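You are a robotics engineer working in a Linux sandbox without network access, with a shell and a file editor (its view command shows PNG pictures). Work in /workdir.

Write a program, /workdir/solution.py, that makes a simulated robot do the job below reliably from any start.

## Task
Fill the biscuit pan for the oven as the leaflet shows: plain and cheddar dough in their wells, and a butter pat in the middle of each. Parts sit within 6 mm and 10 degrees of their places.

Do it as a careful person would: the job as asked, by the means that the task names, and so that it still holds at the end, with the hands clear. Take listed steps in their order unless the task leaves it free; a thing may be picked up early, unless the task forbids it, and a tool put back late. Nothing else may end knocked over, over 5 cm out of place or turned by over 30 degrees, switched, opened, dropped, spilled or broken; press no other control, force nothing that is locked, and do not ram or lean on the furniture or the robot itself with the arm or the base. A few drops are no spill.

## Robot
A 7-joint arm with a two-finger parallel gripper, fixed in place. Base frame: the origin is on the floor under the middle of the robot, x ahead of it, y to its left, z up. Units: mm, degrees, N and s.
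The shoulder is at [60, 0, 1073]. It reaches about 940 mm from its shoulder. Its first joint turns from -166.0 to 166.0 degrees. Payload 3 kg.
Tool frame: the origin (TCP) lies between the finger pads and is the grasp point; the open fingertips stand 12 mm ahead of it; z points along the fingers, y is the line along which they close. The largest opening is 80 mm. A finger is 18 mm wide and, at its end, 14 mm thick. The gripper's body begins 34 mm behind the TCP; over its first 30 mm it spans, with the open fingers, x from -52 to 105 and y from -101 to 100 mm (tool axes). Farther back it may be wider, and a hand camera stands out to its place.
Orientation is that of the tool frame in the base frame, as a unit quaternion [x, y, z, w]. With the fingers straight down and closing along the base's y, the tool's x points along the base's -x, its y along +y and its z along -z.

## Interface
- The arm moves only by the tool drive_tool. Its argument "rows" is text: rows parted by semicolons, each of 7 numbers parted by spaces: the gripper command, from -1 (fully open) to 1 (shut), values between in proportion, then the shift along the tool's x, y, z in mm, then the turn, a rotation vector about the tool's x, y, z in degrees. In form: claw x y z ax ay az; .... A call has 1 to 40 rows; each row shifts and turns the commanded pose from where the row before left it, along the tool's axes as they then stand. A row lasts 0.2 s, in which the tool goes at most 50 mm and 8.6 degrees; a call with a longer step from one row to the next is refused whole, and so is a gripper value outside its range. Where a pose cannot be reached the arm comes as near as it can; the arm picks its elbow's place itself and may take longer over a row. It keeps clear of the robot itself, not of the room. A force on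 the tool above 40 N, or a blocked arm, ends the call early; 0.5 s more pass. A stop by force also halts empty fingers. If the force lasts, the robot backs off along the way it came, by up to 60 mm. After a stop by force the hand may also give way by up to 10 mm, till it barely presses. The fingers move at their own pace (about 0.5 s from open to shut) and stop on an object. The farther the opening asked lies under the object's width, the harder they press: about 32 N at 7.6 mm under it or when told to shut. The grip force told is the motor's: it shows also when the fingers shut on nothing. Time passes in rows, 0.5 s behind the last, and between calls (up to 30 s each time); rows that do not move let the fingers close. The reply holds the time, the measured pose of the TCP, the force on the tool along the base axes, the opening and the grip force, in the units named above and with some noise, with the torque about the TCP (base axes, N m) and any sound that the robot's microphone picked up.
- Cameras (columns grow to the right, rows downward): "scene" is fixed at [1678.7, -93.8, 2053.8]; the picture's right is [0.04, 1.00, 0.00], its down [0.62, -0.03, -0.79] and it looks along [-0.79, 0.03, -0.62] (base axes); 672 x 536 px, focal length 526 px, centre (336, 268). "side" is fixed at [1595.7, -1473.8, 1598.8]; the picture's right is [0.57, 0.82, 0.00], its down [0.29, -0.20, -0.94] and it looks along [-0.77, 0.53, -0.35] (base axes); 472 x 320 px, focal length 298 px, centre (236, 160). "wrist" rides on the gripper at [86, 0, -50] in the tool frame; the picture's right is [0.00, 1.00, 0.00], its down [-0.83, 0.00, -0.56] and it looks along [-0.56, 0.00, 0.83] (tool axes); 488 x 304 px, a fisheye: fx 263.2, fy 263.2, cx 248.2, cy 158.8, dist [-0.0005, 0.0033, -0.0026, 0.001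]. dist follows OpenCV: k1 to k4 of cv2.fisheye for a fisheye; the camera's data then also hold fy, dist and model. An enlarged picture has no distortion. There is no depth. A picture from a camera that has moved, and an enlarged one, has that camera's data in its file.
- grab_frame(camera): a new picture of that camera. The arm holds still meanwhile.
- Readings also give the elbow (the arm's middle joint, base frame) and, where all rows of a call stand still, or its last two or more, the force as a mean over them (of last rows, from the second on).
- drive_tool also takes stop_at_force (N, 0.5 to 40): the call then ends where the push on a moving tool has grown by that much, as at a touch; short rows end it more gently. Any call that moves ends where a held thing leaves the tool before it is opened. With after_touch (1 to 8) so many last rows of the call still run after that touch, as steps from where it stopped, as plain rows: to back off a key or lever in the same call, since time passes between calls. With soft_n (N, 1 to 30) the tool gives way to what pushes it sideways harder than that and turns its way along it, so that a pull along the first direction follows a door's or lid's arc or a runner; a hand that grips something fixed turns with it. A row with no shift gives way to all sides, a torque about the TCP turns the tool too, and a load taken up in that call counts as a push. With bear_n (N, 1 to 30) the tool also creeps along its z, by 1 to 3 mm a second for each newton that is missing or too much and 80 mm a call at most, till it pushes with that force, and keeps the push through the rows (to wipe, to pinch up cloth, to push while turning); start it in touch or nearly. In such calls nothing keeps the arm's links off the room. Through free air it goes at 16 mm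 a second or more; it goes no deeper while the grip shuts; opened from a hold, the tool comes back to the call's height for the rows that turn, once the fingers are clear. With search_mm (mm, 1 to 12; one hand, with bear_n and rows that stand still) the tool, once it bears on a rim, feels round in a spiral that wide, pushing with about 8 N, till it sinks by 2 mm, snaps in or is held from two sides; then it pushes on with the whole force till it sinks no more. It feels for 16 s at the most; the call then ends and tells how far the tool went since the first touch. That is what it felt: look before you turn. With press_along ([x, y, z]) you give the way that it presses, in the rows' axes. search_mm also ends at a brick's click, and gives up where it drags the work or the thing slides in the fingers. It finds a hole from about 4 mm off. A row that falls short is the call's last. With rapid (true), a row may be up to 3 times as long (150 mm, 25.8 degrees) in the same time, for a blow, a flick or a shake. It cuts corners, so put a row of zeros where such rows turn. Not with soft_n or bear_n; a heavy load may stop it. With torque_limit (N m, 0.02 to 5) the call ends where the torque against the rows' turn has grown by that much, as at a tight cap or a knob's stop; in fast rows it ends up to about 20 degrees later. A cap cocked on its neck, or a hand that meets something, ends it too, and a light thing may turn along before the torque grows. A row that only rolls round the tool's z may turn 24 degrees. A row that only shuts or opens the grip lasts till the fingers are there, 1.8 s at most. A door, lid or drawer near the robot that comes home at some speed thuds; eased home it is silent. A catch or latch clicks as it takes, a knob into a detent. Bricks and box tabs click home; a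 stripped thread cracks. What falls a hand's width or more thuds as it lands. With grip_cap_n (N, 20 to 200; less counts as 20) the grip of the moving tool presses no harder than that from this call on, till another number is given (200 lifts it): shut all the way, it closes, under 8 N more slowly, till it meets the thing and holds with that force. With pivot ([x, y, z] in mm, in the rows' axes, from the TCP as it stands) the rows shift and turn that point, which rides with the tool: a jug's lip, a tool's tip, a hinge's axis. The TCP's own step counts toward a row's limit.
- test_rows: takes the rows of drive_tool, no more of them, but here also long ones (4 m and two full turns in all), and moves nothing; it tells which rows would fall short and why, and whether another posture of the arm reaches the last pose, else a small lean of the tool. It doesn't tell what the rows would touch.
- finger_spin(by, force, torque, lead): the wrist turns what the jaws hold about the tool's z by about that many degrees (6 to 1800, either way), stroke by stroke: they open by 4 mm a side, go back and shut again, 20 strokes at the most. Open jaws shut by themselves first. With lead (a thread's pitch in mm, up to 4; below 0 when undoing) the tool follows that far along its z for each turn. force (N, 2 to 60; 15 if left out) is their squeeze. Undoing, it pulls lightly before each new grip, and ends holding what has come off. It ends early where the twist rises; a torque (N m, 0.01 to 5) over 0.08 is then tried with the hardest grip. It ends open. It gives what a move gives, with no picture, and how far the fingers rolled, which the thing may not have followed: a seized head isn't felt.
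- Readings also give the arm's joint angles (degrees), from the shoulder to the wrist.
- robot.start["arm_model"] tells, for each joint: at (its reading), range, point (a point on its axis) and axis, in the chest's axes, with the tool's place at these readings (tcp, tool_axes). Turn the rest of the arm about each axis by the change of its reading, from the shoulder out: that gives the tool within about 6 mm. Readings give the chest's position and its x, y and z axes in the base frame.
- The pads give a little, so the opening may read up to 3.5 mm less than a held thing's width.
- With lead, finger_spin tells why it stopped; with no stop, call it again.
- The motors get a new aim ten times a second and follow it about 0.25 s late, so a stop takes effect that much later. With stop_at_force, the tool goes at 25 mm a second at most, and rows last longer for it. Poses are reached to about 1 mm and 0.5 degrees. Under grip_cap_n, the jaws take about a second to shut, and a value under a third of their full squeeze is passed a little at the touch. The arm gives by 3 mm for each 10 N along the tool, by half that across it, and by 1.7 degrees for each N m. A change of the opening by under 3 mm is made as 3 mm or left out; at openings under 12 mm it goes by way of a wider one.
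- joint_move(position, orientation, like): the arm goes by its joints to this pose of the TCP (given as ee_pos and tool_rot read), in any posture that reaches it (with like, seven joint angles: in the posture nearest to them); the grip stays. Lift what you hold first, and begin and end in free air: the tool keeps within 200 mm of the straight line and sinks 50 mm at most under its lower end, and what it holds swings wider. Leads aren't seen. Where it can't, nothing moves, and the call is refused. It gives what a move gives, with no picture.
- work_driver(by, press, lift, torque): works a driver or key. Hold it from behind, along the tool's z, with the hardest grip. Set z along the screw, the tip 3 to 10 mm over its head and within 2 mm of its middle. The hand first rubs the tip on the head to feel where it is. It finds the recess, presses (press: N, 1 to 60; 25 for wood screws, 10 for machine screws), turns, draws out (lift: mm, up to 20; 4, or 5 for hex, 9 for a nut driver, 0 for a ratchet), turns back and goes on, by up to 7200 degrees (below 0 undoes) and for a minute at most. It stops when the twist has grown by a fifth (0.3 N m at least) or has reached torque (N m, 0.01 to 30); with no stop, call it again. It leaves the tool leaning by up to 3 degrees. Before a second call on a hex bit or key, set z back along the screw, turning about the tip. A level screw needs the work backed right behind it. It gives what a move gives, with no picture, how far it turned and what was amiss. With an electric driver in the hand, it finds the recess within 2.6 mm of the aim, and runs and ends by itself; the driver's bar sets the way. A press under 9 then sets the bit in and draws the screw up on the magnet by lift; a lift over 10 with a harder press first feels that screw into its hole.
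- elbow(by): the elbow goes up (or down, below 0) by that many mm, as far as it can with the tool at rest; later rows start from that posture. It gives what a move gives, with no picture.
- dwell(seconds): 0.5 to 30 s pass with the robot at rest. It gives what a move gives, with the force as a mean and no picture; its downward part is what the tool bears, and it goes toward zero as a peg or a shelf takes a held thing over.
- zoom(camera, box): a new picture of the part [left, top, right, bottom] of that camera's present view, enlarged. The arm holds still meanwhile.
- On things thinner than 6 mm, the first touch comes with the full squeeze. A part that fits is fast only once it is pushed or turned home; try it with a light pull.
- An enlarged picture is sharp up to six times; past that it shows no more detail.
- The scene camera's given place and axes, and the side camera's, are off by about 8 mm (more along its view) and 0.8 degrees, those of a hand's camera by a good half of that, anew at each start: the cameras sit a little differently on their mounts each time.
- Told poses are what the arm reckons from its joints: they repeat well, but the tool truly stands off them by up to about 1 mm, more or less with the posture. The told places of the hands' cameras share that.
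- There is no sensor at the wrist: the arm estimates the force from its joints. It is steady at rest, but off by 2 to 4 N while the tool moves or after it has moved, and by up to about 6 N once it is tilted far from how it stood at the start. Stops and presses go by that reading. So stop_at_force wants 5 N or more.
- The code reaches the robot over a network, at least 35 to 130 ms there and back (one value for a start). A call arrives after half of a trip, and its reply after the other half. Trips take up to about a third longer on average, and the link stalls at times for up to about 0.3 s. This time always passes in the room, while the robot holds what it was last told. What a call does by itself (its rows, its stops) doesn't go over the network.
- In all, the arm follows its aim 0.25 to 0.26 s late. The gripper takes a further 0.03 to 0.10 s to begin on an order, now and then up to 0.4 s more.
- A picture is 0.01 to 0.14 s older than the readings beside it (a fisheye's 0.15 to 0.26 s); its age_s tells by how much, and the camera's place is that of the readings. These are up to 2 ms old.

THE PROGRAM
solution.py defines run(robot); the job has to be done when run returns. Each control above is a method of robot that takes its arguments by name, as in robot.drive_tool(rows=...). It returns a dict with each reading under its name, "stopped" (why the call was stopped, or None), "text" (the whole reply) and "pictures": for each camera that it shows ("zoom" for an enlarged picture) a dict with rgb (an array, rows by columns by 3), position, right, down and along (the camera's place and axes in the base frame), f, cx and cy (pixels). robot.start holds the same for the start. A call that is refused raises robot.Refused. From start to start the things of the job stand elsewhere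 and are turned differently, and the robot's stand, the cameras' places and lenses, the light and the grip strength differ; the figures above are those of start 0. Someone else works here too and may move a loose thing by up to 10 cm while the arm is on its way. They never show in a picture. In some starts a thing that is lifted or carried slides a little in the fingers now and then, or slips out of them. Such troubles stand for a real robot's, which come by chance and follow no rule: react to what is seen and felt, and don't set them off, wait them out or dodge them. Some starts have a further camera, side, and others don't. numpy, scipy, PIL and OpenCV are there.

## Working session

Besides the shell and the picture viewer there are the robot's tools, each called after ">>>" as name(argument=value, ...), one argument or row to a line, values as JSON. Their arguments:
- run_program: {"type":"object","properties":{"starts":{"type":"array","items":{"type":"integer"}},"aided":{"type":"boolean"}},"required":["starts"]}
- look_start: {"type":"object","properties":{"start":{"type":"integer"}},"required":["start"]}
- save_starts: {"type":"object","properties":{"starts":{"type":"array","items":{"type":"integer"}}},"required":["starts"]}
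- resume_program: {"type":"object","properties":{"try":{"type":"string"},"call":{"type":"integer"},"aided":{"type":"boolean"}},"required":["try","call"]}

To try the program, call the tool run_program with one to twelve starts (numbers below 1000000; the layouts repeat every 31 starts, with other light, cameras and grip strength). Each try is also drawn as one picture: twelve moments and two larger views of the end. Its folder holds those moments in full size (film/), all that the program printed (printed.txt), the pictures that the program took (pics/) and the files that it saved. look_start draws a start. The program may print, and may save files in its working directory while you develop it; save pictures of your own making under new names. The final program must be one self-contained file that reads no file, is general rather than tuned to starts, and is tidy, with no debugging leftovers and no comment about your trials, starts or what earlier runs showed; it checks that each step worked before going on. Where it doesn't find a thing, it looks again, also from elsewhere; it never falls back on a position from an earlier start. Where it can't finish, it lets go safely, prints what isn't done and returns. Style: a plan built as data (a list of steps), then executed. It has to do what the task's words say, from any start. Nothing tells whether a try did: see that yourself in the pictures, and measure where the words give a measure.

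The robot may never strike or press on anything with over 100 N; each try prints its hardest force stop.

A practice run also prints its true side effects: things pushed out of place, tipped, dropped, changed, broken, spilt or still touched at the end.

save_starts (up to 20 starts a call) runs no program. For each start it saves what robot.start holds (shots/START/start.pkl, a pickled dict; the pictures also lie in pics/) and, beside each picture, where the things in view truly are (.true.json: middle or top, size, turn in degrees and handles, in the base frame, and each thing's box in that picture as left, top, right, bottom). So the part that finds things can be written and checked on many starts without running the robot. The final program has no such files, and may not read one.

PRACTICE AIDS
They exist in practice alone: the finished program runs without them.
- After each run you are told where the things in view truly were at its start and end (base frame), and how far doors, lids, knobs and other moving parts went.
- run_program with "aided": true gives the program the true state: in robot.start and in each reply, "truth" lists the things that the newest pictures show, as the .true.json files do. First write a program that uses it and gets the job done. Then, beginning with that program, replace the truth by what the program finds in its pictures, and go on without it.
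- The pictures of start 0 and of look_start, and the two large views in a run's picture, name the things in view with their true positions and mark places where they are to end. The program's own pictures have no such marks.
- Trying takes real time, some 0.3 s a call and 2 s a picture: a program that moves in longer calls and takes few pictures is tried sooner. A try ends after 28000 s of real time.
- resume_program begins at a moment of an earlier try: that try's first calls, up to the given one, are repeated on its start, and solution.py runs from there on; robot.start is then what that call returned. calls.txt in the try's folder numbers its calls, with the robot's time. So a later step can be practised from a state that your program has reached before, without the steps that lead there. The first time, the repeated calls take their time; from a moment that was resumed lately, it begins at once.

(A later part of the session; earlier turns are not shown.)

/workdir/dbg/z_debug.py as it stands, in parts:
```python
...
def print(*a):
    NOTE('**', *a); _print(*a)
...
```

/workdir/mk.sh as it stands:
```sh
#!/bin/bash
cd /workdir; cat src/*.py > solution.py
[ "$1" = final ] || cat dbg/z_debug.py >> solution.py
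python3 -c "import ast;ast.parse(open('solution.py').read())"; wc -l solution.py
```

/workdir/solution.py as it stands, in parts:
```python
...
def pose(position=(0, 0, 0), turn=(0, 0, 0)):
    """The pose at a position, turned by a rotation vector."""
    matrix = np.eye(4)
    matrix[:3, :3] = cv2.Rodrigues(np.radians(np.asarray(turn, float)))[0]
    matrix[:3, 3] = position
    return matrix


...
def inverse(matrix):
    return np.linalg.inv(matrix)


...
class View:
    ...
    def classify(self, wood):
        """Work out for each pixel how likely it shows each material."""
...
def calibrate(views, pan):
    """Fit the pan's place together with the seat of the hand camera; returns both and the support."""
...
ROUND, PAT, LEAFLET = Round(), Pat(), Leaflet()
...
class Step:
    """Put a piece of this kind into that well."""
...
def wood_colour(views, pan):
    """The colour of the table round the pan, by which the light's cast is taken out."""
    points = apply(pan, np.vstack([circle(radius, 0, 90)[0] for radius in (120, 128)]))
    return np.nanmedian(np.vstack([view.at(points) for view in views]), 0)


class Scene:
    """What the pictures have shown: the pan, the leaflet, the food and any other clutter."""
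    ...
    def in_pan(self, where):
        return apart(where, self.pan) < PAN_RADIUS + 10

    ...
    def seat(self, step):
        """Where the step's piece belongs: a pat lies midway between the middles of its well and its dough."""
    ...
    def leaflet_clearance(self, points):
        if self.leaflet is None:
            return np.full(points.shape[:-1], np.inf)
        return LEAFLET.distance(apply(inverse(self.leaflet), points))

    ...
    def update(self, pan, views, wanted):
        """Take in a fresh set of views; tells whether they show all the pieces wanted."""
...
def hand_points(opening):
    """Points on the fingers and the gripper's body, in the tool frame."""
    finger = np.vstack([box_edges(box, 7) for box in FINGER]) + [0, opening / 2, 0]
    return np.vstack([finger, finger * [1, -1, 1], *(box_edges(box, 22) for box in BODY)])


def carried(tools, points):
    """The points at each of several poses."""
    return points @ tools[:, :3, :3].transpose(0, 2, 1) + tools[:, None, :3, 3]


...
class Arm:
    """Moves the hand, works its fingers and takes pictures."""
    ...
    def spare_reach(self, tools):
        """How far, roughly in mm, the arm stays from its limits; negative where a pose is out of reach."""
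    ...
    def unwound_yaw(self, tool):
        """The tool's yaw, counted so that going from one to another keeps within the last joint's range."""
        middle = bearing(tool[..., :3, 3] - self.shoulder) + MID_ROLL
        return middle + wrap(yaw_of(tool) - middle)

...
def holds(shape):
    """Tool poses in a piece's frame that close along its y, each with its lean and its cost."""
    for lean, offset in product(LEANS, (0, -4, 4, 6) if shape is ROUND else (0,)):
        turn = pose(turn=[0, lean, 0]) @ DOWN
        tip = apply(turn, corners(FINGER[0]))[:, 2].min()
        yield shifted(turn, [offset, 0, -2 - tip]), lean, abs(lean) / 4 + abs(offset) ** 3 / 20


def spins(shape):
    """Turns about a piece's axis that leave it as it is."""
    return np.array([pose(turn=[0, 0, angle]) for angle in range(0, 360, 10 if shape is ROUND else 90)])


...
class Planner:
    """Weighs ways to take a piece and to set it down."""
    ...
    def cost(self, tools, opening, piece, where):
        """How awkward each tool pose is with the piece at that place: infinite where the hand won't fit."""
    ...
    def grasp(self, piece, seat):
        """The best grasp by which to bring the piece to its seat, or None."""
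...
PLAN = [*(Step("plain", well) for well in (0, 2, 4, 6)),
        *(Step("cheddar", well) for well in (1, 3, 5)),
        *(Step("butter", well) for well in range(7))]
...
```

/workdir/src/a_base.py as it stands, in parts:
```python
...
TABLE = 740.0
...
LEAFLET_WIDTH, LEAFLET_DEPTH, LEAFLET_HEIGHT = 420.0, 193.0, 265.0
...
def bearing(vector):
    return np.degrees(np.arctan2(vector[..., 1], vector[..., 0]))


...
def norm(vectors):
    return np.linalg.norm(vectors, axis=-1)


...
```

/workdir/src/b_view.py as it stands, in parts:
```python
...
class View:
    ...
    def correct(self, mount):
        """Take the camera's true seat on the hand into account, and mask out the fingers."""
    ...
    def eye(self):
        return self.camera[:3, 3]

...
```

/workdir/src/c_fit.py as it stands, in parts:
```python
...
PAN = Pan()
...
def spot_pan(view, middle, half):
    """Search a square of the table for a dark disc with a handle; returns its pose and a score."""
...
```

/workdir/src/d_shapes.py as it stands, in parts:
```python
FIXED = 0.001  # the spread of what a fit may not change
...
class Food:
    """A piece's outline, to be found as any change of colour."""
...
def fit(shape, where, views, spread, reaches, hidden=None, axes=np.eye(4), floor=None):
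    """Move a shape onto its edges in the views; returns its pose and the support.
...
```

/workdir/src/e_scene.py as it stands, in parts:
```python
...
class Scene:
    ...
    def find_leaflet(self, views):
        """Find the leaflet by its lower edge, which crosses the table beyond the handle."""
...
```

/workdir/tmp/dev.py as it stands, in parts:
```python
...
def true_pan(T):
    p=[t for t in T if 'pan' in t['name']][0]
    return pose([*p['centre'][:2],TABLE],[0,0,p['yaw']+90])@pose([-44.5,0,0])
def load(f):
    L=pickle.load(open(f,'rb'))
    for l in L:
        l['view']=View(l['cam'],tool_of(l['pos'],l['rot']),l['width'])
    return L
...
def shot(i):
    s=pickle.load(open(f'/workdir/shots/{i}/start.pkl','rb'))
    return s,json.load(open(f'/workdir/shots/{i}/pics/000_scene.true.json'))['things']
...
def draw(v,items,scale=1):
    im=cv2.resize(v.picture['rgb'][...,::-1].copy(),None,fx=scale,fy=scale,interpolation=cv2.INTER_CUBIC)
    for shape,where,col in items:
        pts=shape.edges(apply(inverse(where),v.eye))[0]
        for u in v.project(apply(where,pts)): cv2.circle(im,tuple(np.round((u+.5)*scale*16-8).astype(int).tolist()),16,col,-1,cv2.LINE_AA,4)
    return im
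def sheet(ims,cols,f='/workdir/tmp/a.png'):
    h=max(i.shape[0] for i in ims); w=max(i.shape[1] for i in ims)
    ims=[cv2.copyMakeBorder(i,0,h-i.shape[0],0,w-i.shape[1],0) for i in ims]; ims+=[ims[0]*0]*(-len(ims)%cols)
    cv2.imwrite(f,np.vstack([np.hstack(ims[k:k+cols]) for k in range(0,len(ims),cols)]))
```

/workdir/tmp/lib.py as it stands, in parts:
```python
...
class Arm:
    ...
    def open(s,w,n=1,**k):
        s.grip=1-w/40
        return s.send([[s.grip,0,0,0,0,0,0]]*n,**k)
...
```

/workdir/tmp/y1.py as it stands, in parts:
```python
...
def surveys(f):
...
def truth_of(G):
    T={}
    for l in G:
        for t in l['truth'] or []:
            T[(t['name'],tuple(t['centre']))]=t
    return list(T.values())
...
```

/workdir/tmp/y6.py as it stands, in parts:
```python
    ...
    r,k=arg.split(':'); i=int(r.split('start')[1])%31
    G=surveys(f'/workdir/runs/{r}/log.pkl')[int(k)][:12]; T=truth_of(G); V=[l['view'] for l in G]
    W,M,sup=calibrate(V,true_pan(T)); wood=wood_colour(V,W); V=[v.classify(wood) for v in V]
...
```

```bash
cd /workdir && ./mk.sh && python3 - <<'E'
import re,glob
for f in sorted(glob.glob('runs/024*/notes.txt')):
    out=[];cur=None
    for l in open(f):
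        if 'took' in l:
            m=re.search(r'lean (\d+).*\[(.*)\] w (\S+) F (\S+)',l); cur=[m[2].split(),f"{'d' if float(m[3])>40 else 'p'}{m[4]}"]; out.append(cur)
        elif l.startswith('   hold') and cur:
            m=re.search(r'\[(.*?)\] F (\S+)',l); h=m[1].split(); d=[float(a)-float(b) for a,b in zip(h,cur[0])]
            cur[1]+=f">{m[2]}"+(f"!{[round(x,1) for x in d]}" if max(map(abs,d))>0.3 else ''); cur[0]=h
    print(f.split('/')[1],' '.join(c[1] for c in out))
E
cat > tmp/z1.py <<'E'
exec(open('/workdir/tmp/dev.py').read())
L=load('/workdir/runs/024_start135/log.pkl'); P=true_pan(shot(11)[1]); ims=[]
for l in L[:9]:
    v=l['view'].correct(np.eye(4)); w,s=spot_pan(v,P[:3,3],260); print(l['n'],w[:2,3],round(bearing(w[:,0])),round(s,2)); ims.append(draw(v,[(PAN,w,(0,0,255))]))
sheet(ims[:6],3)
E
python3 tmp/z1.py
```

```text
1394 solution.py
024_start124 d3.8>4.1>3.0 d4.0>4.5>3.5![0.8, -0.1, 5.6] d3.0>3.5>3.6 d3.2>3.8>3.8 d3.8>3.5>4.2 d4.4>3.8>4.1 d2.7>2.4>3.3 d3.7>3.6>2.8 p3.0>2.9>3.0 p3.7>3.5>3.5 p2.6>2.8>2.8 p2.8>2.8>2.5 p3.4>3.4>4.0 p3.5>3.6>3.4 p3.0>3.2>3.0
024_start126 d3.6>3.0![-0.5, 0.5, 2.2]>3.4 d2.6 d4.3>3.8>3.9 d4.5>3.8>3.8 d3.4>3.5>3.2 d4.2>4.1>3.6 d2.9>3.3>3.5 d3.6>3.5>3.0 d3.9>2.7![-2.0, 0.5, 0.4]>3.1 d3.5>4.0>4.0 p2.7>2.6>2.5 p2.8>2.8>2.8 p3.3>3.9>3.8 p3.7>3.5>4.1 p2.8>2.2>2.7 p3.6>3.7>4.1 p3.5>3.7>3.9
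024_start127 d2.7>2.1>1.7 d2.4>2.4>2.4 d2.4>2.5>2.5 d1.9>1.7>2.0 d2.0>2.4>2.1 d2.1>2.1>1.9 d2.1>2.3>2.3 p2.6>2.0>2.0 p2.4>2.0>2.3 p2.0>2.4>2.4 p2.3>1.7![0.5, 0.1, 3.4]>1.3 p1.9>1.8>1.9 p2.2>2.3>2.0 p1.9>2.3>2.0
024_start128 d2.2>3.1>2.9 d3.7>3.9>3.2 d4.5>3.9>3.5 d3.2>3.5>3.6 d3.6 d3.9>3.6>4.0 d3.7>3.9>3.7 d3.0>3.2>3.1 p3.8>3.7>3.7 p3.4>3.5>3.2 p2.7>2.3>2.5 p2.9>2.6![0.5, -0.1, 1.8]>3.0 p3.2>3.5>3.5 p3.5>3.3![-0.4, 0.1, 3.8]>3.5 p2.7>2.9>2.8![-2.6, 0.5, 1.2]
024_start129 d2.9>3.5>3.1 d3.3>3.1>2.9 d3.5>3.7>4.0 d3.4>3.1>3.7 d2.6>2.4>2.7 d2.6>2.4>2.8 d3.5>3.4>3.0 p3.1>3.5>3.5 p3.0>3.0>2.9 p2.4>2.3![1.9, -0.3, -1.8]>2.1 p2.7>3.2>3.7 p2.9>3.8>3.5 p3.7>3.9>3.4 p3.6>3.8>3.6
024_start130 d3.6>3.5>3.3 d3.2>3.7>3.8 d3.7>2.9>2.5 d3.2 d3.6>3.1>3.3 d3.4 d3.5>3.9![-2.2, -0.4, 0.4]>3.4 d3.7>2.8>3.2 d3.2>3.4>3.2 p2.8>2.7>3.5 p2.7>3.3>3.2 p2.7>2.3>2.3 p3.1>2.7>3.2 p3.0>3.4>3.5 p3.4>3.2![1.7, 0.4, -1.4]>3.8![-1.3, 0.0, 1.3] p2.7>2.8![0.2, -0.3, 2.1]>2.6
024_start134 d1.7>2.8>2.1 d2.5>2.5>2.3 d2.9>2.4>2.4 d2.6>3.1>2.7 d2.3>3.0>1.9![-1.0, 0.4, -1.6] d2.7>2.2>2.0 d2.7>2.3>2.7 d2.5>2.6>2.6 d2.2>2.5![-1.3, -0.1, -1.6]>2.3 p2.6>2.8![1.4, -0.0, -1.2]>2.0 p2.8>2.5>2.0![-2.9, 0.5, 0.9] p2.1>2.3>2.1 p2.1>2.3>2.1![-1.9, 0.6, 1.3] p2.8>2.6>2.2![-2.0, 0.7, 0.9] p2.2>2.5>1.9 p2.8>2.4>2.3
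024_start135 
024_start137 d3.2>2.5>3.3 d2.5>2.8>2.3 d2.7>2.9>2.5 d2.1>2.4>2.4 d1.9>0.9![-0.2, 0.3, 1.8]>1.0 d2.0>1.5![-1.2, 0.2, 4.5]>2.3 d1.7 p2.5>2.8>2.3 p2.5>2.5>2.5 p2.6>2.7![-0.3, 0.0, 2.9]>2.3 p3.0>2.2>2.5 p3.0>2.8>2.5 p1.9>2.9![0.6, 0.2, -0.4]>2.6
024_start151 d1.9>2.1>1.8 d1.9>1.9>1.4 d2.1>2.1>2.2 d2.6>2.1>2.0 d2.2>1.6>2.6 d1.4>1.8>2.0 d1.8>2.3![-2.0, 0.5, 1.1]>1.7 d2.1>1.8>2.3 d2.2>1.9>2.4 p2.0>2.1>1.9 p2.1>1.8>2.1 p2.1>2.2>2.2 p2.2>2.4>2.1 p1.9>2.4>2.1 p2.8>1.7>1.5 p2.4>2.6>1.7
3 [515.  310.5] 88 0.49
5 [505.  315.5] 88 0.96
8 [515.  310.5] 88 0.73
10 [520.  315.5] 90 0.79
12 [535.  320.5] 0 0.0
14 [515.  315.5] 88 0.46
18 [515.  310.5] 88 0.35
20 [500.  310.5] 86 0.96
23 [515.  310.5] 88 0.66
```

View /workdir/tmp/a.png

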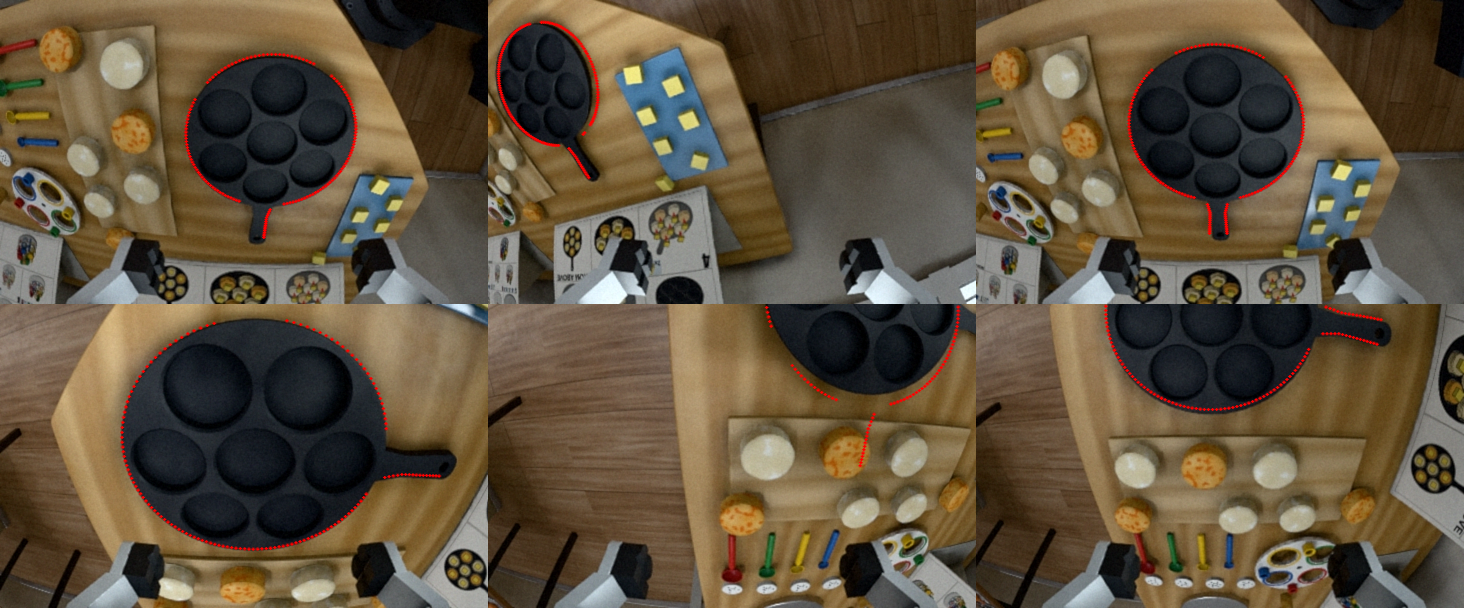

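```bash
cd /workdir && sed -n '1,16p' runs/024_start135/calls.txt | tr '\n' ';'; cat src/*.py > solution.py; cat >> solution.py <<'E'

def run(robot):
    print(robot.start['text'][:900])
E
```

```text
1 0.1 s grab_frame;2 3.5 s drive_tool;3 3.5 s grab_frame;4 6.7 s drive_tool;5 6.7 s grab_frame;6 6.8 s grab_frame;7 9.7 s drive_tool;8 9.7 s grab_frame;9 13.1 s drive_tool;10 13.1 s grab_frame;11 15.3 s drive_tool;12 15.3 s grab_frame;13 17.1 s drive_tool;14 17.3 s grab_frame;15 18.7 s drive_tool;16 18.7 s grab_frame;
```

>>> resume_program(
  try="024_start135",
  call=15,
)

```text
start 135: the program ran to its end; ended at 19 s after 0 calls; force stops 0; side effects: none; picture: runs/026_start135/film.png
truly, at the start (base frame, mm): cast iron biscuit pan middle [520.0, 354.0, 748.0], turned 0.0 degrees; plain dough round middle [693.0, 216.0, 762.0], turned -179.0 degrees; butter pat middle [348.0, 367.0, 753.0], turned 164.0 degrees; plain dough round middle [775.0, 344.0, 762.0], turned -129.0 degrees; butter pat middle [303.0, 404.0, 753.0], turned 0.0 degrees; cheddar dough round middle [781.0, 192.0, 762.0], turned -114.0 degrees; butter pat middle [359.0, 430.0, 753.0], turned -2.0 degrees; plain dough round middle [774.0, 429.0, 762.0], turned -29.0 degrees; butter pat middle [303.0, 458.0, 753.0], turned 1.0 degrees; cheddar dough round middle [692.0, 301.0, 762.0], turned 21.0 degrees; butter pat middle [360.0, 484.0, 753.0], turned -3.0 degrees; plain dough round middle [690.0, 386.0, 762.0], turned 71.0 degrees; butter pat middle [317.0, 528.0, 753.0], turned 53.0 degrees; cheddar dough round middle [766.0, 527.0, 759.0], turned 159.0 degrees; butter pat middle [395.0, 553.0, 750.0], turned 12.0 degrees
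truly, at the end (base frame, mm): cast iron biscuit pan middle [520.0, 354.0, 748.0], turned 0.0 degrees; plain dough round middle [693.0, 216.0, 762.0], turned -179.0 degrees; butter pat middle [348.0, 367.0, 753.0], turned 164.0 degrees; plain dough round middle [775.0, 344.0, 762.0], turned -129.0 degrees; butter pat middle [303.0, 404.0, 753.0], turned 0.0 degrees; cheddar dough round middle [781.0, 192.0, 762.0], turned -114.0 degrees; butter pat middle [359.0, 430.0, 753.0], turned -2.0 degrees; plain dough round middle [774.0, 429.0, 762.0], turned -29.0 degrees; butter pat middle [303.0, 458.0, 753.0], turned 1.0 degrees; cheddar dough round middle [692.0, 301.0, 762.0], turned 21.0 degrees; plain dough round middle [690.0, 386.0, 762.0], turned 71.0 degrees; cheddar dough round middle [766.0, 527.0, 759.0], turned 159.0 degrees; butter pat middle [395.0, 553.0, 750.0], turned 12.0 degrees; pastry board middle [733.0, 344.0, 744.0], turned 1.0 degrees; leaflet middle [540.0, 683.0, 873.0], turned 1.0 degrees; blue measuring spoon middle [885.0, 335.0, 745.0], turned -90.0 degrees
t: 18.7
ee_pos: [624.1, 403.1, 952.2]
tool_rot: [0.001, 1.0, -0.003, -0.002]
force: [1.6, -0.2, -0.4]
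torque: [0.12, 0.07, 0.07]
width: 80.0
grasp_force: 0.1
joint angles: [163.9, -74.4, -93.7, 85.3, -74.1, 88.0, 68.4]
elbow: [376.8, -6.1, 1153.0]
out of reach, approached as far as the arm can: row 3 (row 3: joint 1 at its end (1 is at the shoulder); short by 10.0 mm and 0.0 degrees)
joints allow a turn about the tool's z of: [50.0, -270.0]
chest position: [-0.1, -0.1, 1073.1]
chest axes: [[1.0, -0.0001, 0.0], [0.0001, 1.0, 0.0], [0.0, 0.0, 1.0]]
```

```bash
cd /workdir && cat src/*.py > solution.py; cat >> solution.py <<'E'

def run(robot):
    def show(tag, r): print(tag, r['t'], r['ee_pos'], r['joint angles'], r['elbow'], r['stopped'], r['text'].split('\n')[-1][:120] if 'chest' not in r['text'].split('\n')[-1] else '')
    show('start', robot.start)
    for k in range(2):
        r = robot.elbow(by=300); show('elbow', r)
    print(r['text'])
    try:
        r = robot.joint_move(position=r['ee_pos'], orientation=r['tool_rot'], like=[35, 30, 0, 80, 0, 60, 35]); show('jm', r)
    except robot.Refused as e: print('refused', e)
E
```

```text
(no output)
```

>>> resume_program(
  try="024_start135",
  call=15,
)

```text
start 135: the program ran to its end; ended at 25 s after 3 calls; force stops 0; side effects: none; picture: runs/027_start135/film.png
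truly, at the start (base frame, mm): cast iron biscuit pan middle [520.0, 354.0, 748.0], turned 0.0 degrees; plain dough round middle [693.0, 216.0, 762.0], turned -179.0 degrees; butter pat middle [348.0, 367.0, 753.0], turned 164.0 degrees; plain dough round middle [775.0, 344.0, 762.0], turned -129.0 degrees; butter pat middle [303.0, 404.0, 753.0], turned 0.0 degrees; cheddar dough round middle [781.0, 192.0, 762.0], turned -114.0 degrees; butter pat middle [359.0, 430.0, 753.0], turned -2.0 degrees; plain dough round middle [774.0, 429.0, 762.0], turned -29.0 degrees; butter pat middle [303.0, 458.0, 753.0], turned 1.0 degrees; cheddar dough round middle [692.0, 301.0, 762.0], turned 21.0 degrees; butter pat middle [360.0, 484.0, 753.0], turned -3.0 degrees; plain dough round middle [690.0, 386.0, 762.0], turned 71.0 degrees; butter pat middle [317.0, 528.0, 753.0], turned 53.0 degrees; cheddar dough round middle [766.0, 527.0, 759.0], turned 159.0 degrees; butter pat middle [395.0, 553.0, 750.0], turned 12.0 degrees
truly, at the end (base frame, mm): cast iron biscuit pan middle [520.0, 354.0, 748.0], turned 0.0 degrees; plain dough round middle [693.0, 216.0, 762.0], turned -179.0 degrees; butter pat middle [348.0, 367.0, 753.0], turned 164.0 degrees; plain dough round middle [775.0, 344.0, 762.0], turned -129.0 degrees; butter pat middle [303.0, 404.0, 753.0], turned 0.0 degrees; cheddar dough round middle [781.0, 192.0, 762.0], turned -114.0 degrees; butter pat middle [359.0, 430.0, 753.0], turned -2.0 degrees; plain dough round middle [774.0, 429.0, 762.0], turned -29.0 degrees; butter pat middle [303.0, 458.0, 753.0], turned 1.0 degrees; cheddar dough round middle [692.0, 301.0, 762.0], turned 21.0 degrees; plain dough round middle [690.0, 386.0, 762.0], turned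 71.0 degrees; cheddar dough round middle [766.0, 527.0, 759.0], turned 159.0 degrees; butter pat middle [395.0, 553.0, 750.0], turned 12.0 degrees; pastry board middle [733.0, 344.0, 744.0], turned 1.0 degrees; leaflet middle [540.0, 683.0, 873.0], turned 1.0 degrees; blue measuring spoon middle [885.0, 335.0, 745.0], turned -90.0 degrees
start 18.7 [624.1, 403.1, 952.2] [163.9, -74.4, -93.7, 85.3, -74.1, 88.0, 68.4] [376.8, -6.1, 1153.0] None 
elbow 19.5 [623.9, 403.0, 952.7] [163.8, -74.3, -93.7, 85.4, -74.1, 88.0, 68.4] [376.8, -6.1, 1153.0] None 
elbow 20.4 [623.9, 403.0, 953.0] [163.8, -74.3, -93.7, 85.4, -74.1, 88.0, 68.4] [376.8, -6.1, 1153.0] None 
t: 20.4
ee_pos: [623.9, 403.0, 953.0]
tool_rot: [0.0, 1.0, -0.003, -0.001]
force: [1.7, -0.2, -0.3]
torque: [0.11, 0.07, 0.07]
width: 80.0
grasp_force: 0.0
joint angles: [163.8, -74.3, -93.7, 85.4, -74.1, 88.0, 68.4]
elbow: [376.8, -6.1, 1153.0]
out of reach, approached as far as the arm can: row 1
chest position: [-0.1, -0.1, 1073.1]
chest axes: [[1.0, 0.0, 0.0], [0.0, 1.0, 0.0], [0.0, 0.0, 1.0]]
jm 24.9 [624.2, 403.4, 953.1] [43.7, 32.7, -9.9, 89.9, 6.0, 58.4, 32.1] [243.0, 155.2, 1295.1] None
```

```bash
cd /workdir && cat > tmp/z2.py <<'E'
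exec(open('/workdir/tmp/y1.py').read().split('def one')[0])
class R: pass
G=[g for g in surveys('/workdir/runs/024_start137/log.pkl')]
G=[l for g in G for l in g if 574<l['n']<=598]; T=truth_of(G); V=[l['view'] for l in G]
W,M,sup=calibrate(V,true_pan(T)); wood=wood_colour(V,W); V=[v.classify(wood) for v in V]
S=Scene(); S.update(W,V,Counter(s.kind for s in PLAN))
r=R(); r.start=shot(13)[0]; A=Arm(r); P=Planner(A,S)
p=[p for p in S.pieces if not S.in_pan(p.pose)][0]; print(p.pose[:3,3], (inverse(S.leaflet)@p.pose)[:2,3], bearing((inverse(S.leaflet)@p.pose)[:,0]), A.shoulder)
g=P.grasp(p,S.seat(Step('butter',6))); print(g)
for hold,lean,c in holds(PAT):
    tools=p.pose@spins(PAT)@hold
    print(lean,'reach',A.spare_reach(tools).round(),'leaf',S.leaflet_clearance(carried(tools,hand_points(35))).min(1).round(),'cost',P.cost(tools,35,p,p.pose).round(), 'phi',(A.unwound_yaw(tools)-bearing(tools[:,:3,3]-A.shoulder)).round())
E
python3 tmp/z2.py; cat src/*.py > solution.py; cat >> solution.py <<'E'

def run(robot):
    print(robot.start['text'][:900])
E
```

```text
[619.57 282.13 746.5 ] [  9.05 247.62] -22.930050512198555 [  60.1   -0.1 1073.2]
None
0 reach [24. 24. 12.  5.] leaf [  1. -20. -26. -20.] cost [inf inf inf inf] phi [ -6.  84. 174. -96.]
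-12 reach [12. 25. 11. -3.] leaf [  4. -30. -32. -13.] cost [inf inf inf inf] phi [ -6.  84. 174. -96.]
12 reach [36. 27. 12.  6.] leaf [ -4. -13. -21. -30.] cost [inf inf inf inf] phi [ -6.  84. 174. -96.]
22 reach [51. 32.  2.  7.] leaf [-10.  -7.  -3. -34.] cost [inf inf inf inf] phi [ -6.  84. 174. -96.]
30 reach [51. 38. -6.  8.] leaf [-15.  -2.   3. -36.] cost [inf inf inf inf] phi [ -6.  84. 174. -96.]
38 reach [ 26.  44. -13.   9.] leaf [-29.   3.   3. -38.] cost [inf inf inf inf] phi [ -6.  84. 174. -96.]
45 reach [ -1.  50. -17.  10.] leaf [-44.   7.   3. -41.] cost [inf inf inf inf] phi [ -6.  84. 174. -96.]
52 reach [-27.  57. -29.  11.] leaf [-59.  11.   4. -44.] cost [inf 67. inf inf] phi [ -6.  84. 174. -96.]
```

>>> resume_program(
  try="024_start137",
  call=599,
)

```text
start 137: the program ran to its end; ended at 744 s after 0 calls; force stops 0; side effects: none; picture: runs/028_start137/film.png
truly, at the start (base frame, mm): cast iron biscuit pan middle [548.0, -46.0, 748.0], turned -45.0 degrees; plain dough round middle [534.0, -289.0, 762.0], turned 58.0 degrees; butter pat middle [465.0, 78.0, 753.0], turned -45.0 degrees; plain dough round middle [710.0, -244.0, 762.0], turned -175.0 degrees; butter pat middle [444.0, 137.0, 753.0], turned -44.0 degrees; cheddar dough round middle [623.0, -337.0, 762.0], turned -33.0 degrees; butter pat middle [503.0, 117.0, 753.0], turned -46.0 degrees; plain dough round middle [770.0, -184.0, 762.0], turned -75.0 degrees; butter pat middle [482.0, 175.0, 753.0], turned -43.0 degrees; cheddar dough round middle [853.0, -88.0, 754.0], turned -106.0 degrees; butter pat middle [541.0, 155.0, 753.0], turned -48.0 degrees; plain dough round middle [725.0, -85.0, 762.0], turned 27.0 degrees; butter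 pat middle [619.0, 281.0, 746.0], turned 19.0 degrees; cheddar dough round middle [790.0, -293.0, 760.0], turned 48.0 degrees; butter pat middle [579.0, 193.0, 753.0], turned -49.0 degrees
truly, at the end (base frame, mm): cast iron biscuit pan middle [548.0, -46.0, 748.0], turned -45.0 degrees; plain dough round middle [517.0, -78.0, 759.0], turned 63.0 degrees; butter pat middle [499.0, -12.0, 779.0], turned -45.0 degrees; plain dough round middle [468.0, -126.0, 759.0], turned 170.0 degrees; butter pat middle [564.0, -30.0, 779.0], turned -45.0 degrees; cheddar dough round middle [563.0, -30.0, 759.0], turned -122.0 degrees; butter pat middle [516.0, -79.0, 779.0], turned -45.0 degrees; plain dough round middle [582.0, -96.0, 759.0], turned -60.0 degrees; butter pat middle [468.0, -126.0, 779.0], turned -45.0 degrees; cheddar dough round middle [450.0, -60.0, 759.0], turned -139.0 degrees; butter pat middle [450.0, -59.0, 779.0], turned -45.0 degrees; plain dough round middle [499.0, -12.0, 759.0], turned 22.0 degrees; butter pat middle [619.0, 281.0, 746.0], turned 19.0 degrees; cheddar dough round middle [532.0, -141.0, 759.0], turned -36.0 degrees; butter pat middle [534.0, -141.0, 779.0], turned -45.0 degrees; butter slab middle [502.0, 156.0, 743.0], turned -45.0 degrees
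t: 743.9
ee_pos: [604.0, 272.1, 817.3]
tool_rot: [0.746, -0.512, 0.349, 0.244]
force: [0.3, 1.5, 2.5]
torque: [0.1, -0.01, -0.34]
width: 28.4
grasp_force: 0.1
joint angles: [163.6, -98.6, -92.5, 98.9, -127.9, 132.0, -39.4]
elbow: [381.9, -9.2, 1021.9]
out of reach, approached as far as the arm can: row 13 (row 13: joint 1, 2 at its end (1 is at the shoulder); short by 18.0 mm and 2.0 degrees)
joints allow a turn about the tool's z of: [150.0, -170.0]
chest position: [0.1, -0.1, 1072.9]
chest axes: [[1.0, 0.0, 0.0], [0.0, 1.0, 0.0], [0.0, 0.0, 1.0]]
```

```bash
cd /workdir && cat > tmp/z3.py <<'E'
exec(open('/workdir/tmp/y1.py').read().split('def one')[0])
class LF(Leaflet):
    def contrast(self, step): return step[...,2]*-1*SG
    def edges(self, eye):
        half=LEAFLET_WIDTH/2; slope=np.array([LEAFLET_DEPTH,0,LEAFLET_HEIGHT])
        t=np.linspace(0.02,0.6,30)[:,None]; y=np.linspace(-1,1,40)[:,None]*[0,half-5,0]
        pts=np.vstack([t*slope+[0,half,0],y,t*slope-[0,half,0]])
        tan=np.vstack([np.tile(-slope/norm(slope),(30,1)),np.tile([0,-1,0],(40,1)),np.tile(slope/norm(slope),(30,1))])
        return pts,tan
LF.contrast=Food.contrast
ims=[]
for r in sys.argv[1:]:
    G=surveys(f'/workdir/runs/{r}/log.pkl')[0][:12]; T=truth_of(G); V=[l['view'] for l in G]
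    W,M,sup=calibrate(V,true_pan(T)); wood=wood_colour(V,W); V=[v.classify(wood) for v in V]
    S=Scene(); S.pan=W; S.find_leaflet(V)
    L=load(f'/workdir/runs/{r}/log.pkl'); lf=[t for l in L for t in l['truth'] or [] if t['name']=='leaflet']
    tl=pose([*lf[0]['centre'][:2],TABLE],[0,0,lf[0]['yaw']+90])@pose([-96.5,0,0])
    w,sh=fit(LF(),S.leaflet,V,[10,10,FIXED,FIXED,FIXED,3],(12,8,5,3,2))
    e=lambda w:((inverse(tl)@w)[:2,3].round(1),round(bearing((inverse(tl)@w)[:,0]),1))
    print(r,e(S.leaflet),e(w),round(sh,2),lf[0].get('size'))
    ims+=[draw(V[k],[(LF(),tl,(0,160,0)),(LF(),w,(0,0,255))],1) for k in (4,5,8,9)]
sheet(ims[:8],4)
E
python3 tmp/z3.py 024_start137 024_start126 024_start124 024_start127 024_start128 024_start130
```

```text
024_start137 (array([ 9.8, -5.7]), np.float64(1.9)) (array([ 4.9, -0.7]), np.float64(0.2)) 0.46 [420.0, 193.0, 265.0]
024_start126 (array([4.9, 0.2]), np.float64(-0.5)) (array([ 3.4, -4.8]), np.float64(-0.3)) 0.48 [420.0, 193.0, 265.0]
024_start124 (array([10.2, -4.2]), np.float64(1.1)) (array([ 5.6, -5.7]), np.float64(0.2)) 0.55 [420.0, 193.0, 265.0]
024_start127 (array([10.3,  1.3]), np.float64(0.4)) (array([4.8, 5.9]), np.float64(-0.4)) 0.52 [420.0, 193.0, 265.0]Traceback (most recent call last):
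  File "/workdir/tmp/z3.py", line 17, in <module>
    tl=pose([*lf[0]['centre'][:2],TABLE],[0,0,lf[0]['yaw']+90])@pose([-96.5,0,0])
              ~~^^^
IndexError: list index out of range
```

View /workdir/tmp/a.png

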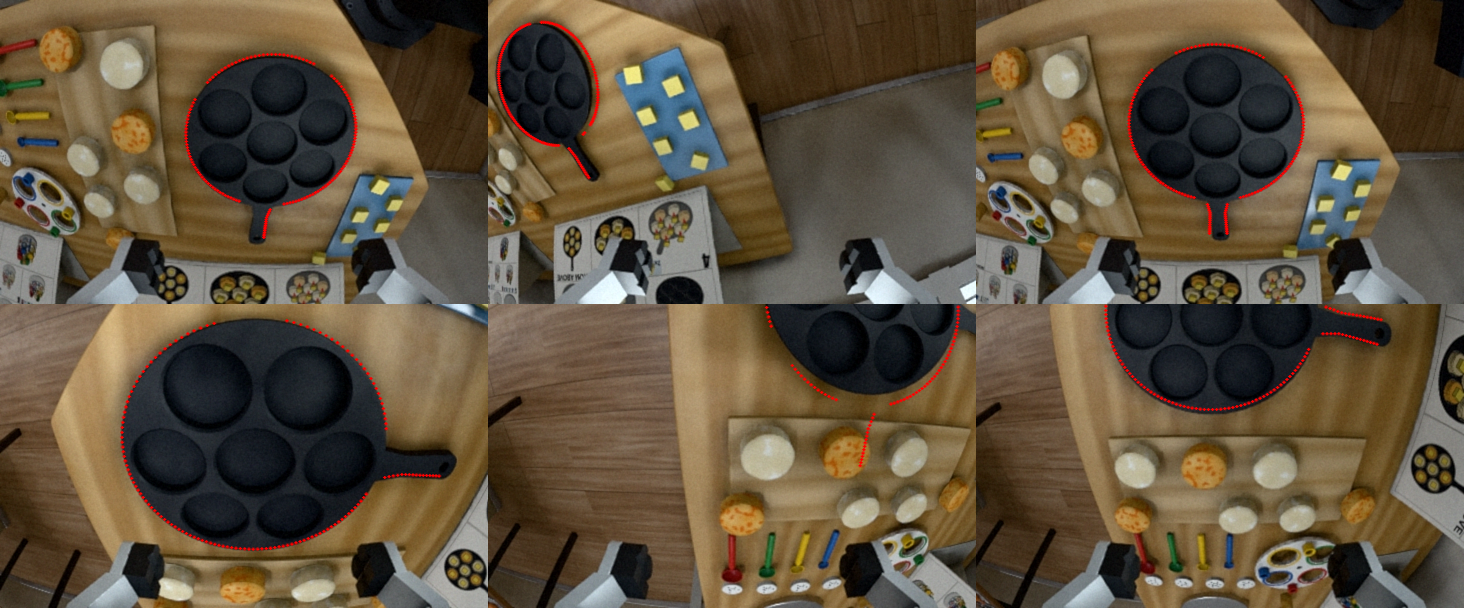

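```bash
cd /workdir && sed -i 's/for k in (4,5,8,9)/for k in (5,8,9)/; s/sheet(ims\[:8\],4)/sheet(ims[:6],3)/; s/\],1) for k/],1.3) for k/' tmp/z3.py && python3 tmp/z3.py 024_start137 024_start127
```

```text
024_start137 (array([ 9.8, -5.7]), np.float64(1.9)) (array([ 4.9, -0.7]), np.float64(0.2)) 0.46 [420.0, 193.0, 265.0]
024_start127 (array([10.3,  1.3]), np.float64(0.4)) (array([4.8, 5.9]), np.float64(-0.4)) 0.52 [420.0, 193.0, 265.0]
```

View /workdir/tmp/a.png

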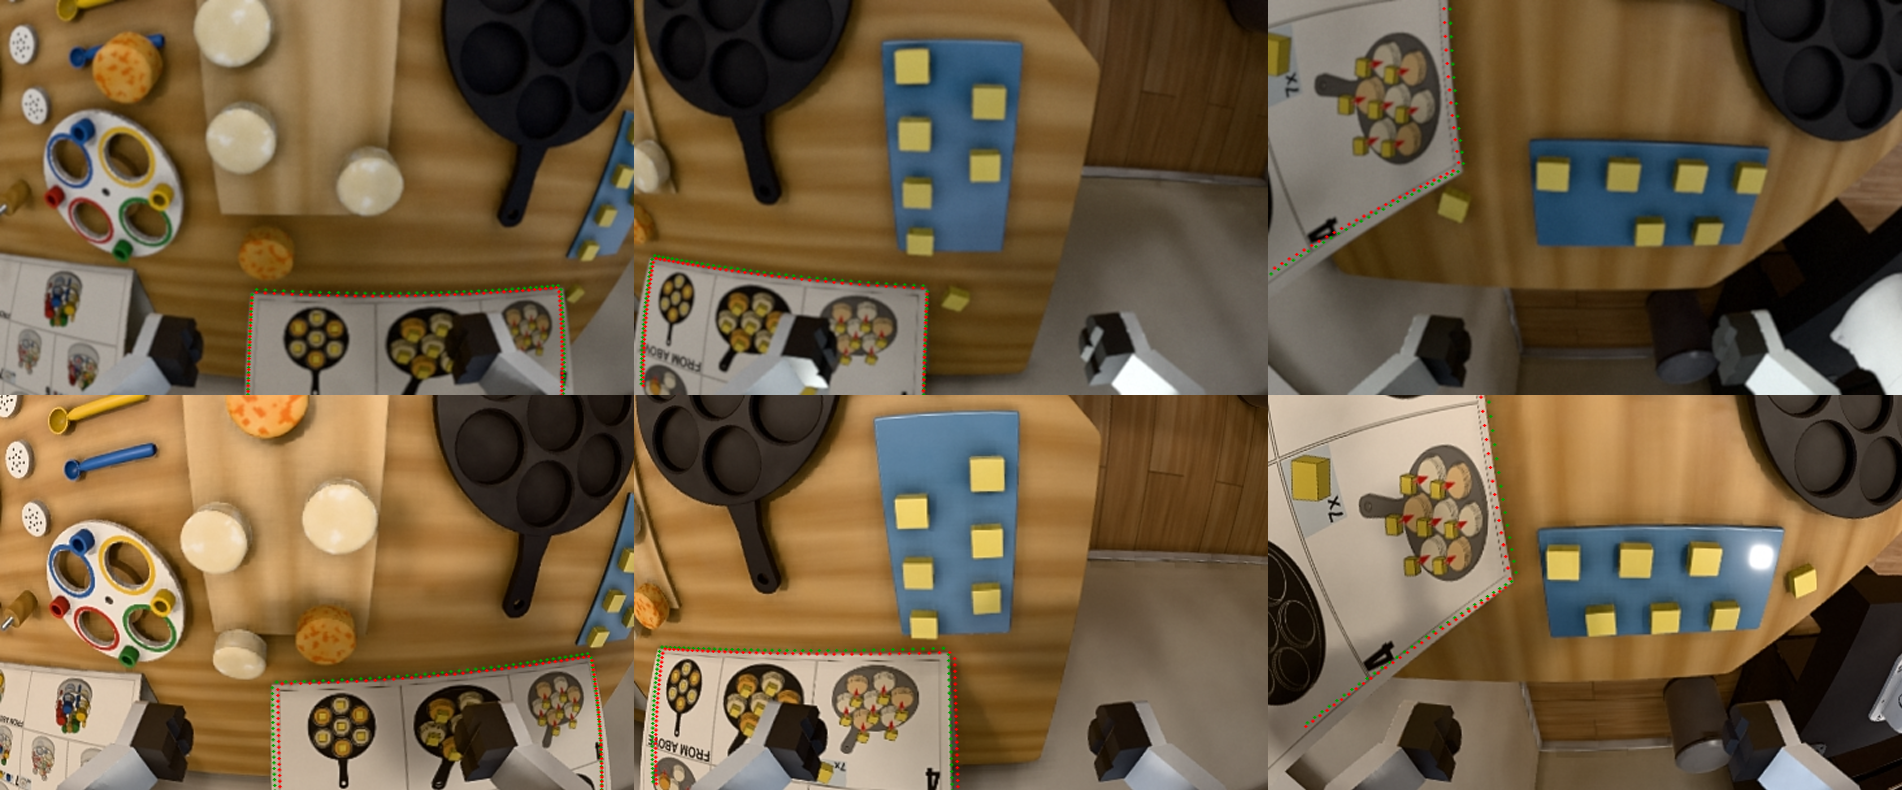

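```bash
cd /workdir && sed -i 's/^LF.contrast=Food.contrast/SG=float(os.environ["SG"])/; s/linspace(0.02,0.6,30)/linspace(0.02,0.35,30)/' tmp/z3.py && for s in 1 -1; do SG=$s python3 tmp/z3.py 024_start137 024_start127 024_start126 024_start124 024_start134; done
```

```text
024_start137 (array([ 9.8, -5.7]), np.float64(1.9)) (array([ 3.4, -3.5]), np.float64(0.1)) 0.42 [420.0, 193.0, 265.0]
024_start127 (array([10.3,  1.3]), np.float64(0.4)) (array([3.5, 6.2]), np.float64(-0.5)) 0.46 [420.0, 193.0, 265.0]
024_start126 (array([4.9, 0.2]), np.float64(-0.5)) (array([ 1.4, -5. ]), np.float64(-0.2)) 0.49 [420.0, 193.0, 265.0]
024_start124 (array([10.2, -4.2]), np.float64(1.1)) (array([4.5, 2.5]), np.float64(0.2)) 0.55 [420.0, 193.0, 265.0]
024_start134 (array([ 6.9, -0. ]), np.float64(0.5)) (array([3.1, 5.2]), np.float64(0.5)) 0.51 [420.0, 193.0, 265.0]
024_start137 (array([ 9.8, -5.7]), np.float64(1.9)) (array([26.3, -2.5]), np.float64(0.6)) 0.04 [420.0, 193.0, 265.0]
024_start127 (array([10.3,  1.3]), np.float64(0.4)) (array([13.4, -4.4]), np.float64(7.3)) 0.06 [420.0, 193.0, 265.0]
024_start126 (array([4.9, 0.2]), np.float64(-0.5)) (array([-10.7,   2.2]), np.float64(-0.9)) 0.03 [420.0, 193.0, 265.0]
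024_start124 (array([10.2, -4.2]), np.float64(1.1)) (array([ 28. , -11.9]), np.float64(-1.1)) 0.08 [420.0, 193.0, 265.0]
024_start134 (array([ 6.9, -0. ]), np.float64(0.5)) (array([ 3.9, -2.6]), np.float64(-3.5)) 0.05 [420.0, 193.0, 265.0]
```

```bash
cd /workdir && sed -i 's/half=LEAFLET_WIDTH\/2; slope=np.array(\[LEAFLET_DEPTH,0,LEAFLET_HEIGHT\])/half=float(os.environ["H"]); slope=np.array([float(os.environ["D"]),0,LEAFLET_HEIGHT])/' tmp/z3.py && for c in "205 193" "205 180" "208 186"; do set -- $c; echo $c; SG=1 H=$1 D=$2 python3 tmp/z3.py 024_start137 024_start127 024_start126 024_start124 | cut -d')' -f4-; done
```

```text
205 193
 (array([ 3.4, -8.5]), np.float64(0.1)) 0.42 [420.0, 193.0, 265.0]
 (array([ 3.6, 11.2]), np.float64(-0.4)) 0.45 [420.0, 193.0, 265.0]
 (array([  1.4, -10.3]), np.float64(-0.2)) 0.48 [420.0, 193.0, 265.0]
 (array([  4.6, -13.1]), np.float64(0.2)) 0.52 [420.0, 193.0, 265.0]
205 180
 (array([ 3.5, -8.2]), np.float64(0.1)) 0.42 [420.0, 193.0, 265.0]
 (array([ 3.6, 10.9]), np.float64(-0.4)) 0.47 [420.0, 193.0, 265.0]
 (array([ 1.4, -9.6]), np.float64(-0.2)) 0.5 [420.0, 193.0, 265.0]
 (array([  4.6, -11.8]), np.float64(0.2)) 0.52 [420.0, 193.0, 265.0]
208 186
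 (array([ 3.4, -5.3]), np.float64(0.1)) 0.42 [420.0, 193.0, 265.0]
 (array([3.5, 8.2]), np.float64(-0.4)) 0.47 [420.0, 193.0, 265.0]
 (array([ 1.4, -6.7]), np.float64(-0.2)) 0.5 [420.0, 193.0, 265.0]
 (array([4.5, 4.4]), np.float64(0.2)) 0.55 [420.0, 193.0, 265.0]
```

```bash
cd /workdir && for c in "214 190" "216 190"; do set -- $c; echo $c; SG=1 H=$1 D=$2 python3 tmp/z3.py 024_start137 024_start127 024_start126 024_start124 024_start134| cut -d')' -f4-; done
```

```text
214 190
 (array([3.4, 0.7]), np.float64(0.1)) 0.49 [420.0, 193.0, 265.0]
 (array([3.4, 1.9]), np.float64(-0.5)) 0.51 [420.0, 193.0, 265.0]
 (array([ 1.4, -1. ]), np.float64(-0.1)) 0.53 [420.0, 193.0, 265.0]
 (array([ 4.5, -1.7]), np.float64(0.2)) 0.59 [420.0, 193.0, 265.0]
 (array([3.2, 0.3]), np.float64(0.5)) 0.51 [420.0, 193.0, 265.0]
216 190
 (array([3.4, 2.5]), np.float64(0.1)) 0.45 [420.0, 193.0, 265.0]
 (array([ 3.4, -0.3]), np.float64(-0.5)) 0.49 [420.0, 193.0, 265.0]
 (array([1.3, 1.1]), np.float64(-0.1)) 0.52 [420.0, 193.0, 265.0]
 (array([ 4.6, -2.8]), np.float64(0.2)) 0.55 [420.0, 193.0, 265.0]
 (array([ 3.2, -0.9]), np.float64(0.5)) 0.54 [420.0, 193.0, 265.0]
```

```bash
cd /workdir && python3 - <<'E'
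import re,glob
for f in sorted(glob.glob('runs/024*/notes.txt')):
    cur=None
    for l in open(f):
        if 'took' in l: cur=re.search(r'\[(.*)\]',l)[1].split()
        elif l.startswith('   hold') and cur:
            h=re.search(r'\[(.*?)\]',l)[1].split(); d=[float(a)-float(b) for a,b in zip(h,cur)]
            e=re.search(r'err \[(.*?)\]',l); e=[float(x) for x in e[1].split()] if e else [0]
            if max(map(abs,d))>0.3 or max(map(abs,e))>2.5: print(f[14:17],[round(x,1) for x in d],l.strip()[:110])
            cur=h
E
```

```text
124 [0.8, -0.1, 5.6] hold 122 [ 0.8 -0.1 15.6] F 3.5 err [ 0.1  1.  -0.1] tilt 1/0
126 [-0.5, 0.5, 2.2] hold 54 [-0.5  0.5 12.2] F 3.0 err [ 0.  -0.6 -0.2] tilt 0/1
126 [-2.0, 0.5, 0.4] hold 350 [ 2.   0.5 10.4] F 2.7 err [ 0.3 -1.5 -0.5] tilt 1/1
127 [0.5, 0.1, 3.4] hold 514 [ 0.5  0.1 13.4] F 1.7 err [ 0.6 -0.5  1.2] tilt 1/0 yaw -0.0
128 [0.5, -0.1, 1.8] hold 505 [ 0.5 -0.1 11.8] F 2.6 err [-1.5 -0.2  0.7] tilt 2/1 yaw -0.3
128 [-0.4, 0.1, 3.8] hold 579 [-0.4  0.1 13.8] F 3.3 err [-0.5 -0.4  0.5] tilt 1/1 yaw -0.1
128 [-2.6, 0.5, 1.2] hold 618 [-2.6  0.5 11.2] F 2.8 err [-0.1  0.8 -0.6] tilt 2/0 yaw -0.5
129 [1.9, -0.3, -1.8] hold 366 [ 1.9 -0.3  8.2] F 2.3 err [ 0.5 -1.   1.6] tilt 2/1 yaw 0.5
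130 [-2.2, -0.4, 0.4] hold 304 [ 1.8 -0.4 10.4] F 3.9 err [ 0.5  0.4 -0.7] tilt 1/1
130 [1.7, 0.4, -1.4] hold 591 [1.7 0.4 8.6] F 3.2 err [-0.2  0.1  1.8] tilt 2/1 yaw -0.6
130 [-1.3, 0.0, 1.3] hold 595 [0.4 0.4 9.9] F 3.8 err [ 1.3 -0.7  0.7] tilt 3/2 yaw -0.1
130 [0.2, -0.3, 2.1] hold 628 [ 0.2 -0.3 12.1] F 2.8 err [ 0.4 -0.1  1.3] tilt 1/1 yaw 0.0
134 [-1.0, 0.4, -1.6] hold 241 [-1.   0.4  8.4] F 1.9 err [ 0.7 -0.4  0.2] tilt 1/0
134 [-1.3, -0.1, -1.6] hold 442 [ 2.7 -0.1  8.4] F 2.5 err [ 0.   0.1 -0.3] tilt 1/0
134 [1.4, -0.0, -1.2] hold 485 [ 1.4 -0.   8.8] F 2.8 err [-0.3 -1.3  0.6] tilt 0/0 yaw 0.1
134 [-2.9, 0.5, 0.9] hold 532 [-0.5  0.5 12.3] F 2.0 err [-2.8  0.6 -0.6] tilt 2/2 yaw -0.5
134 [-1.9, 0.6, 1.3] hold 615 [-1.9  0.6 11.3] F 2.1 err [-1.  -0.7 -0.2] tilt 2/0 yaw -0.2
134 [-2.0, 0.7, 0.9] hold 658 [-2.   0.7 10.9] F 2.2 err [-1.7 -0.4 -0.7] tilt 1/0 yaw -0.5
137 [-0.2, 0.3, 1.8] hold 223 [ 3.8  0.3 11.8] F 0.9 err [ 0.   0.9 -0.6] tilt 0/1
137 [-1.2, 0.2, 4.5] hold 272 [-5.2  0.2 14.5] F 1.5 err [-0.1  0.2 -0.4] tilt 1/1
137 [-0.3, 0.0, 2.9] hold 446 [-0.3 -0.  12.9] F 2.7 err [0.2 0.3 0.8] tilt 0/0 yaw 0.2
137 [0.6, 0.2, -0.4] hold 566 [0.6 0.2 9.6] F 2.9 err [ 0.2 -0.7  1.4] tilt 4/0 yaw -0.5
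151 [-2.0, 0.5, 1.1] hold 320 [ 2.   0.5 11.1] F 2.3 err [-0.2 -0.5 -1. ] tilt 1/0
151 [0.0, 0.0, 0.0] hold 706 [-0. -0. 10.] F 2.6 err [ 0.4 -3.   1.2] tilt 0/0 yaw -0.2
```

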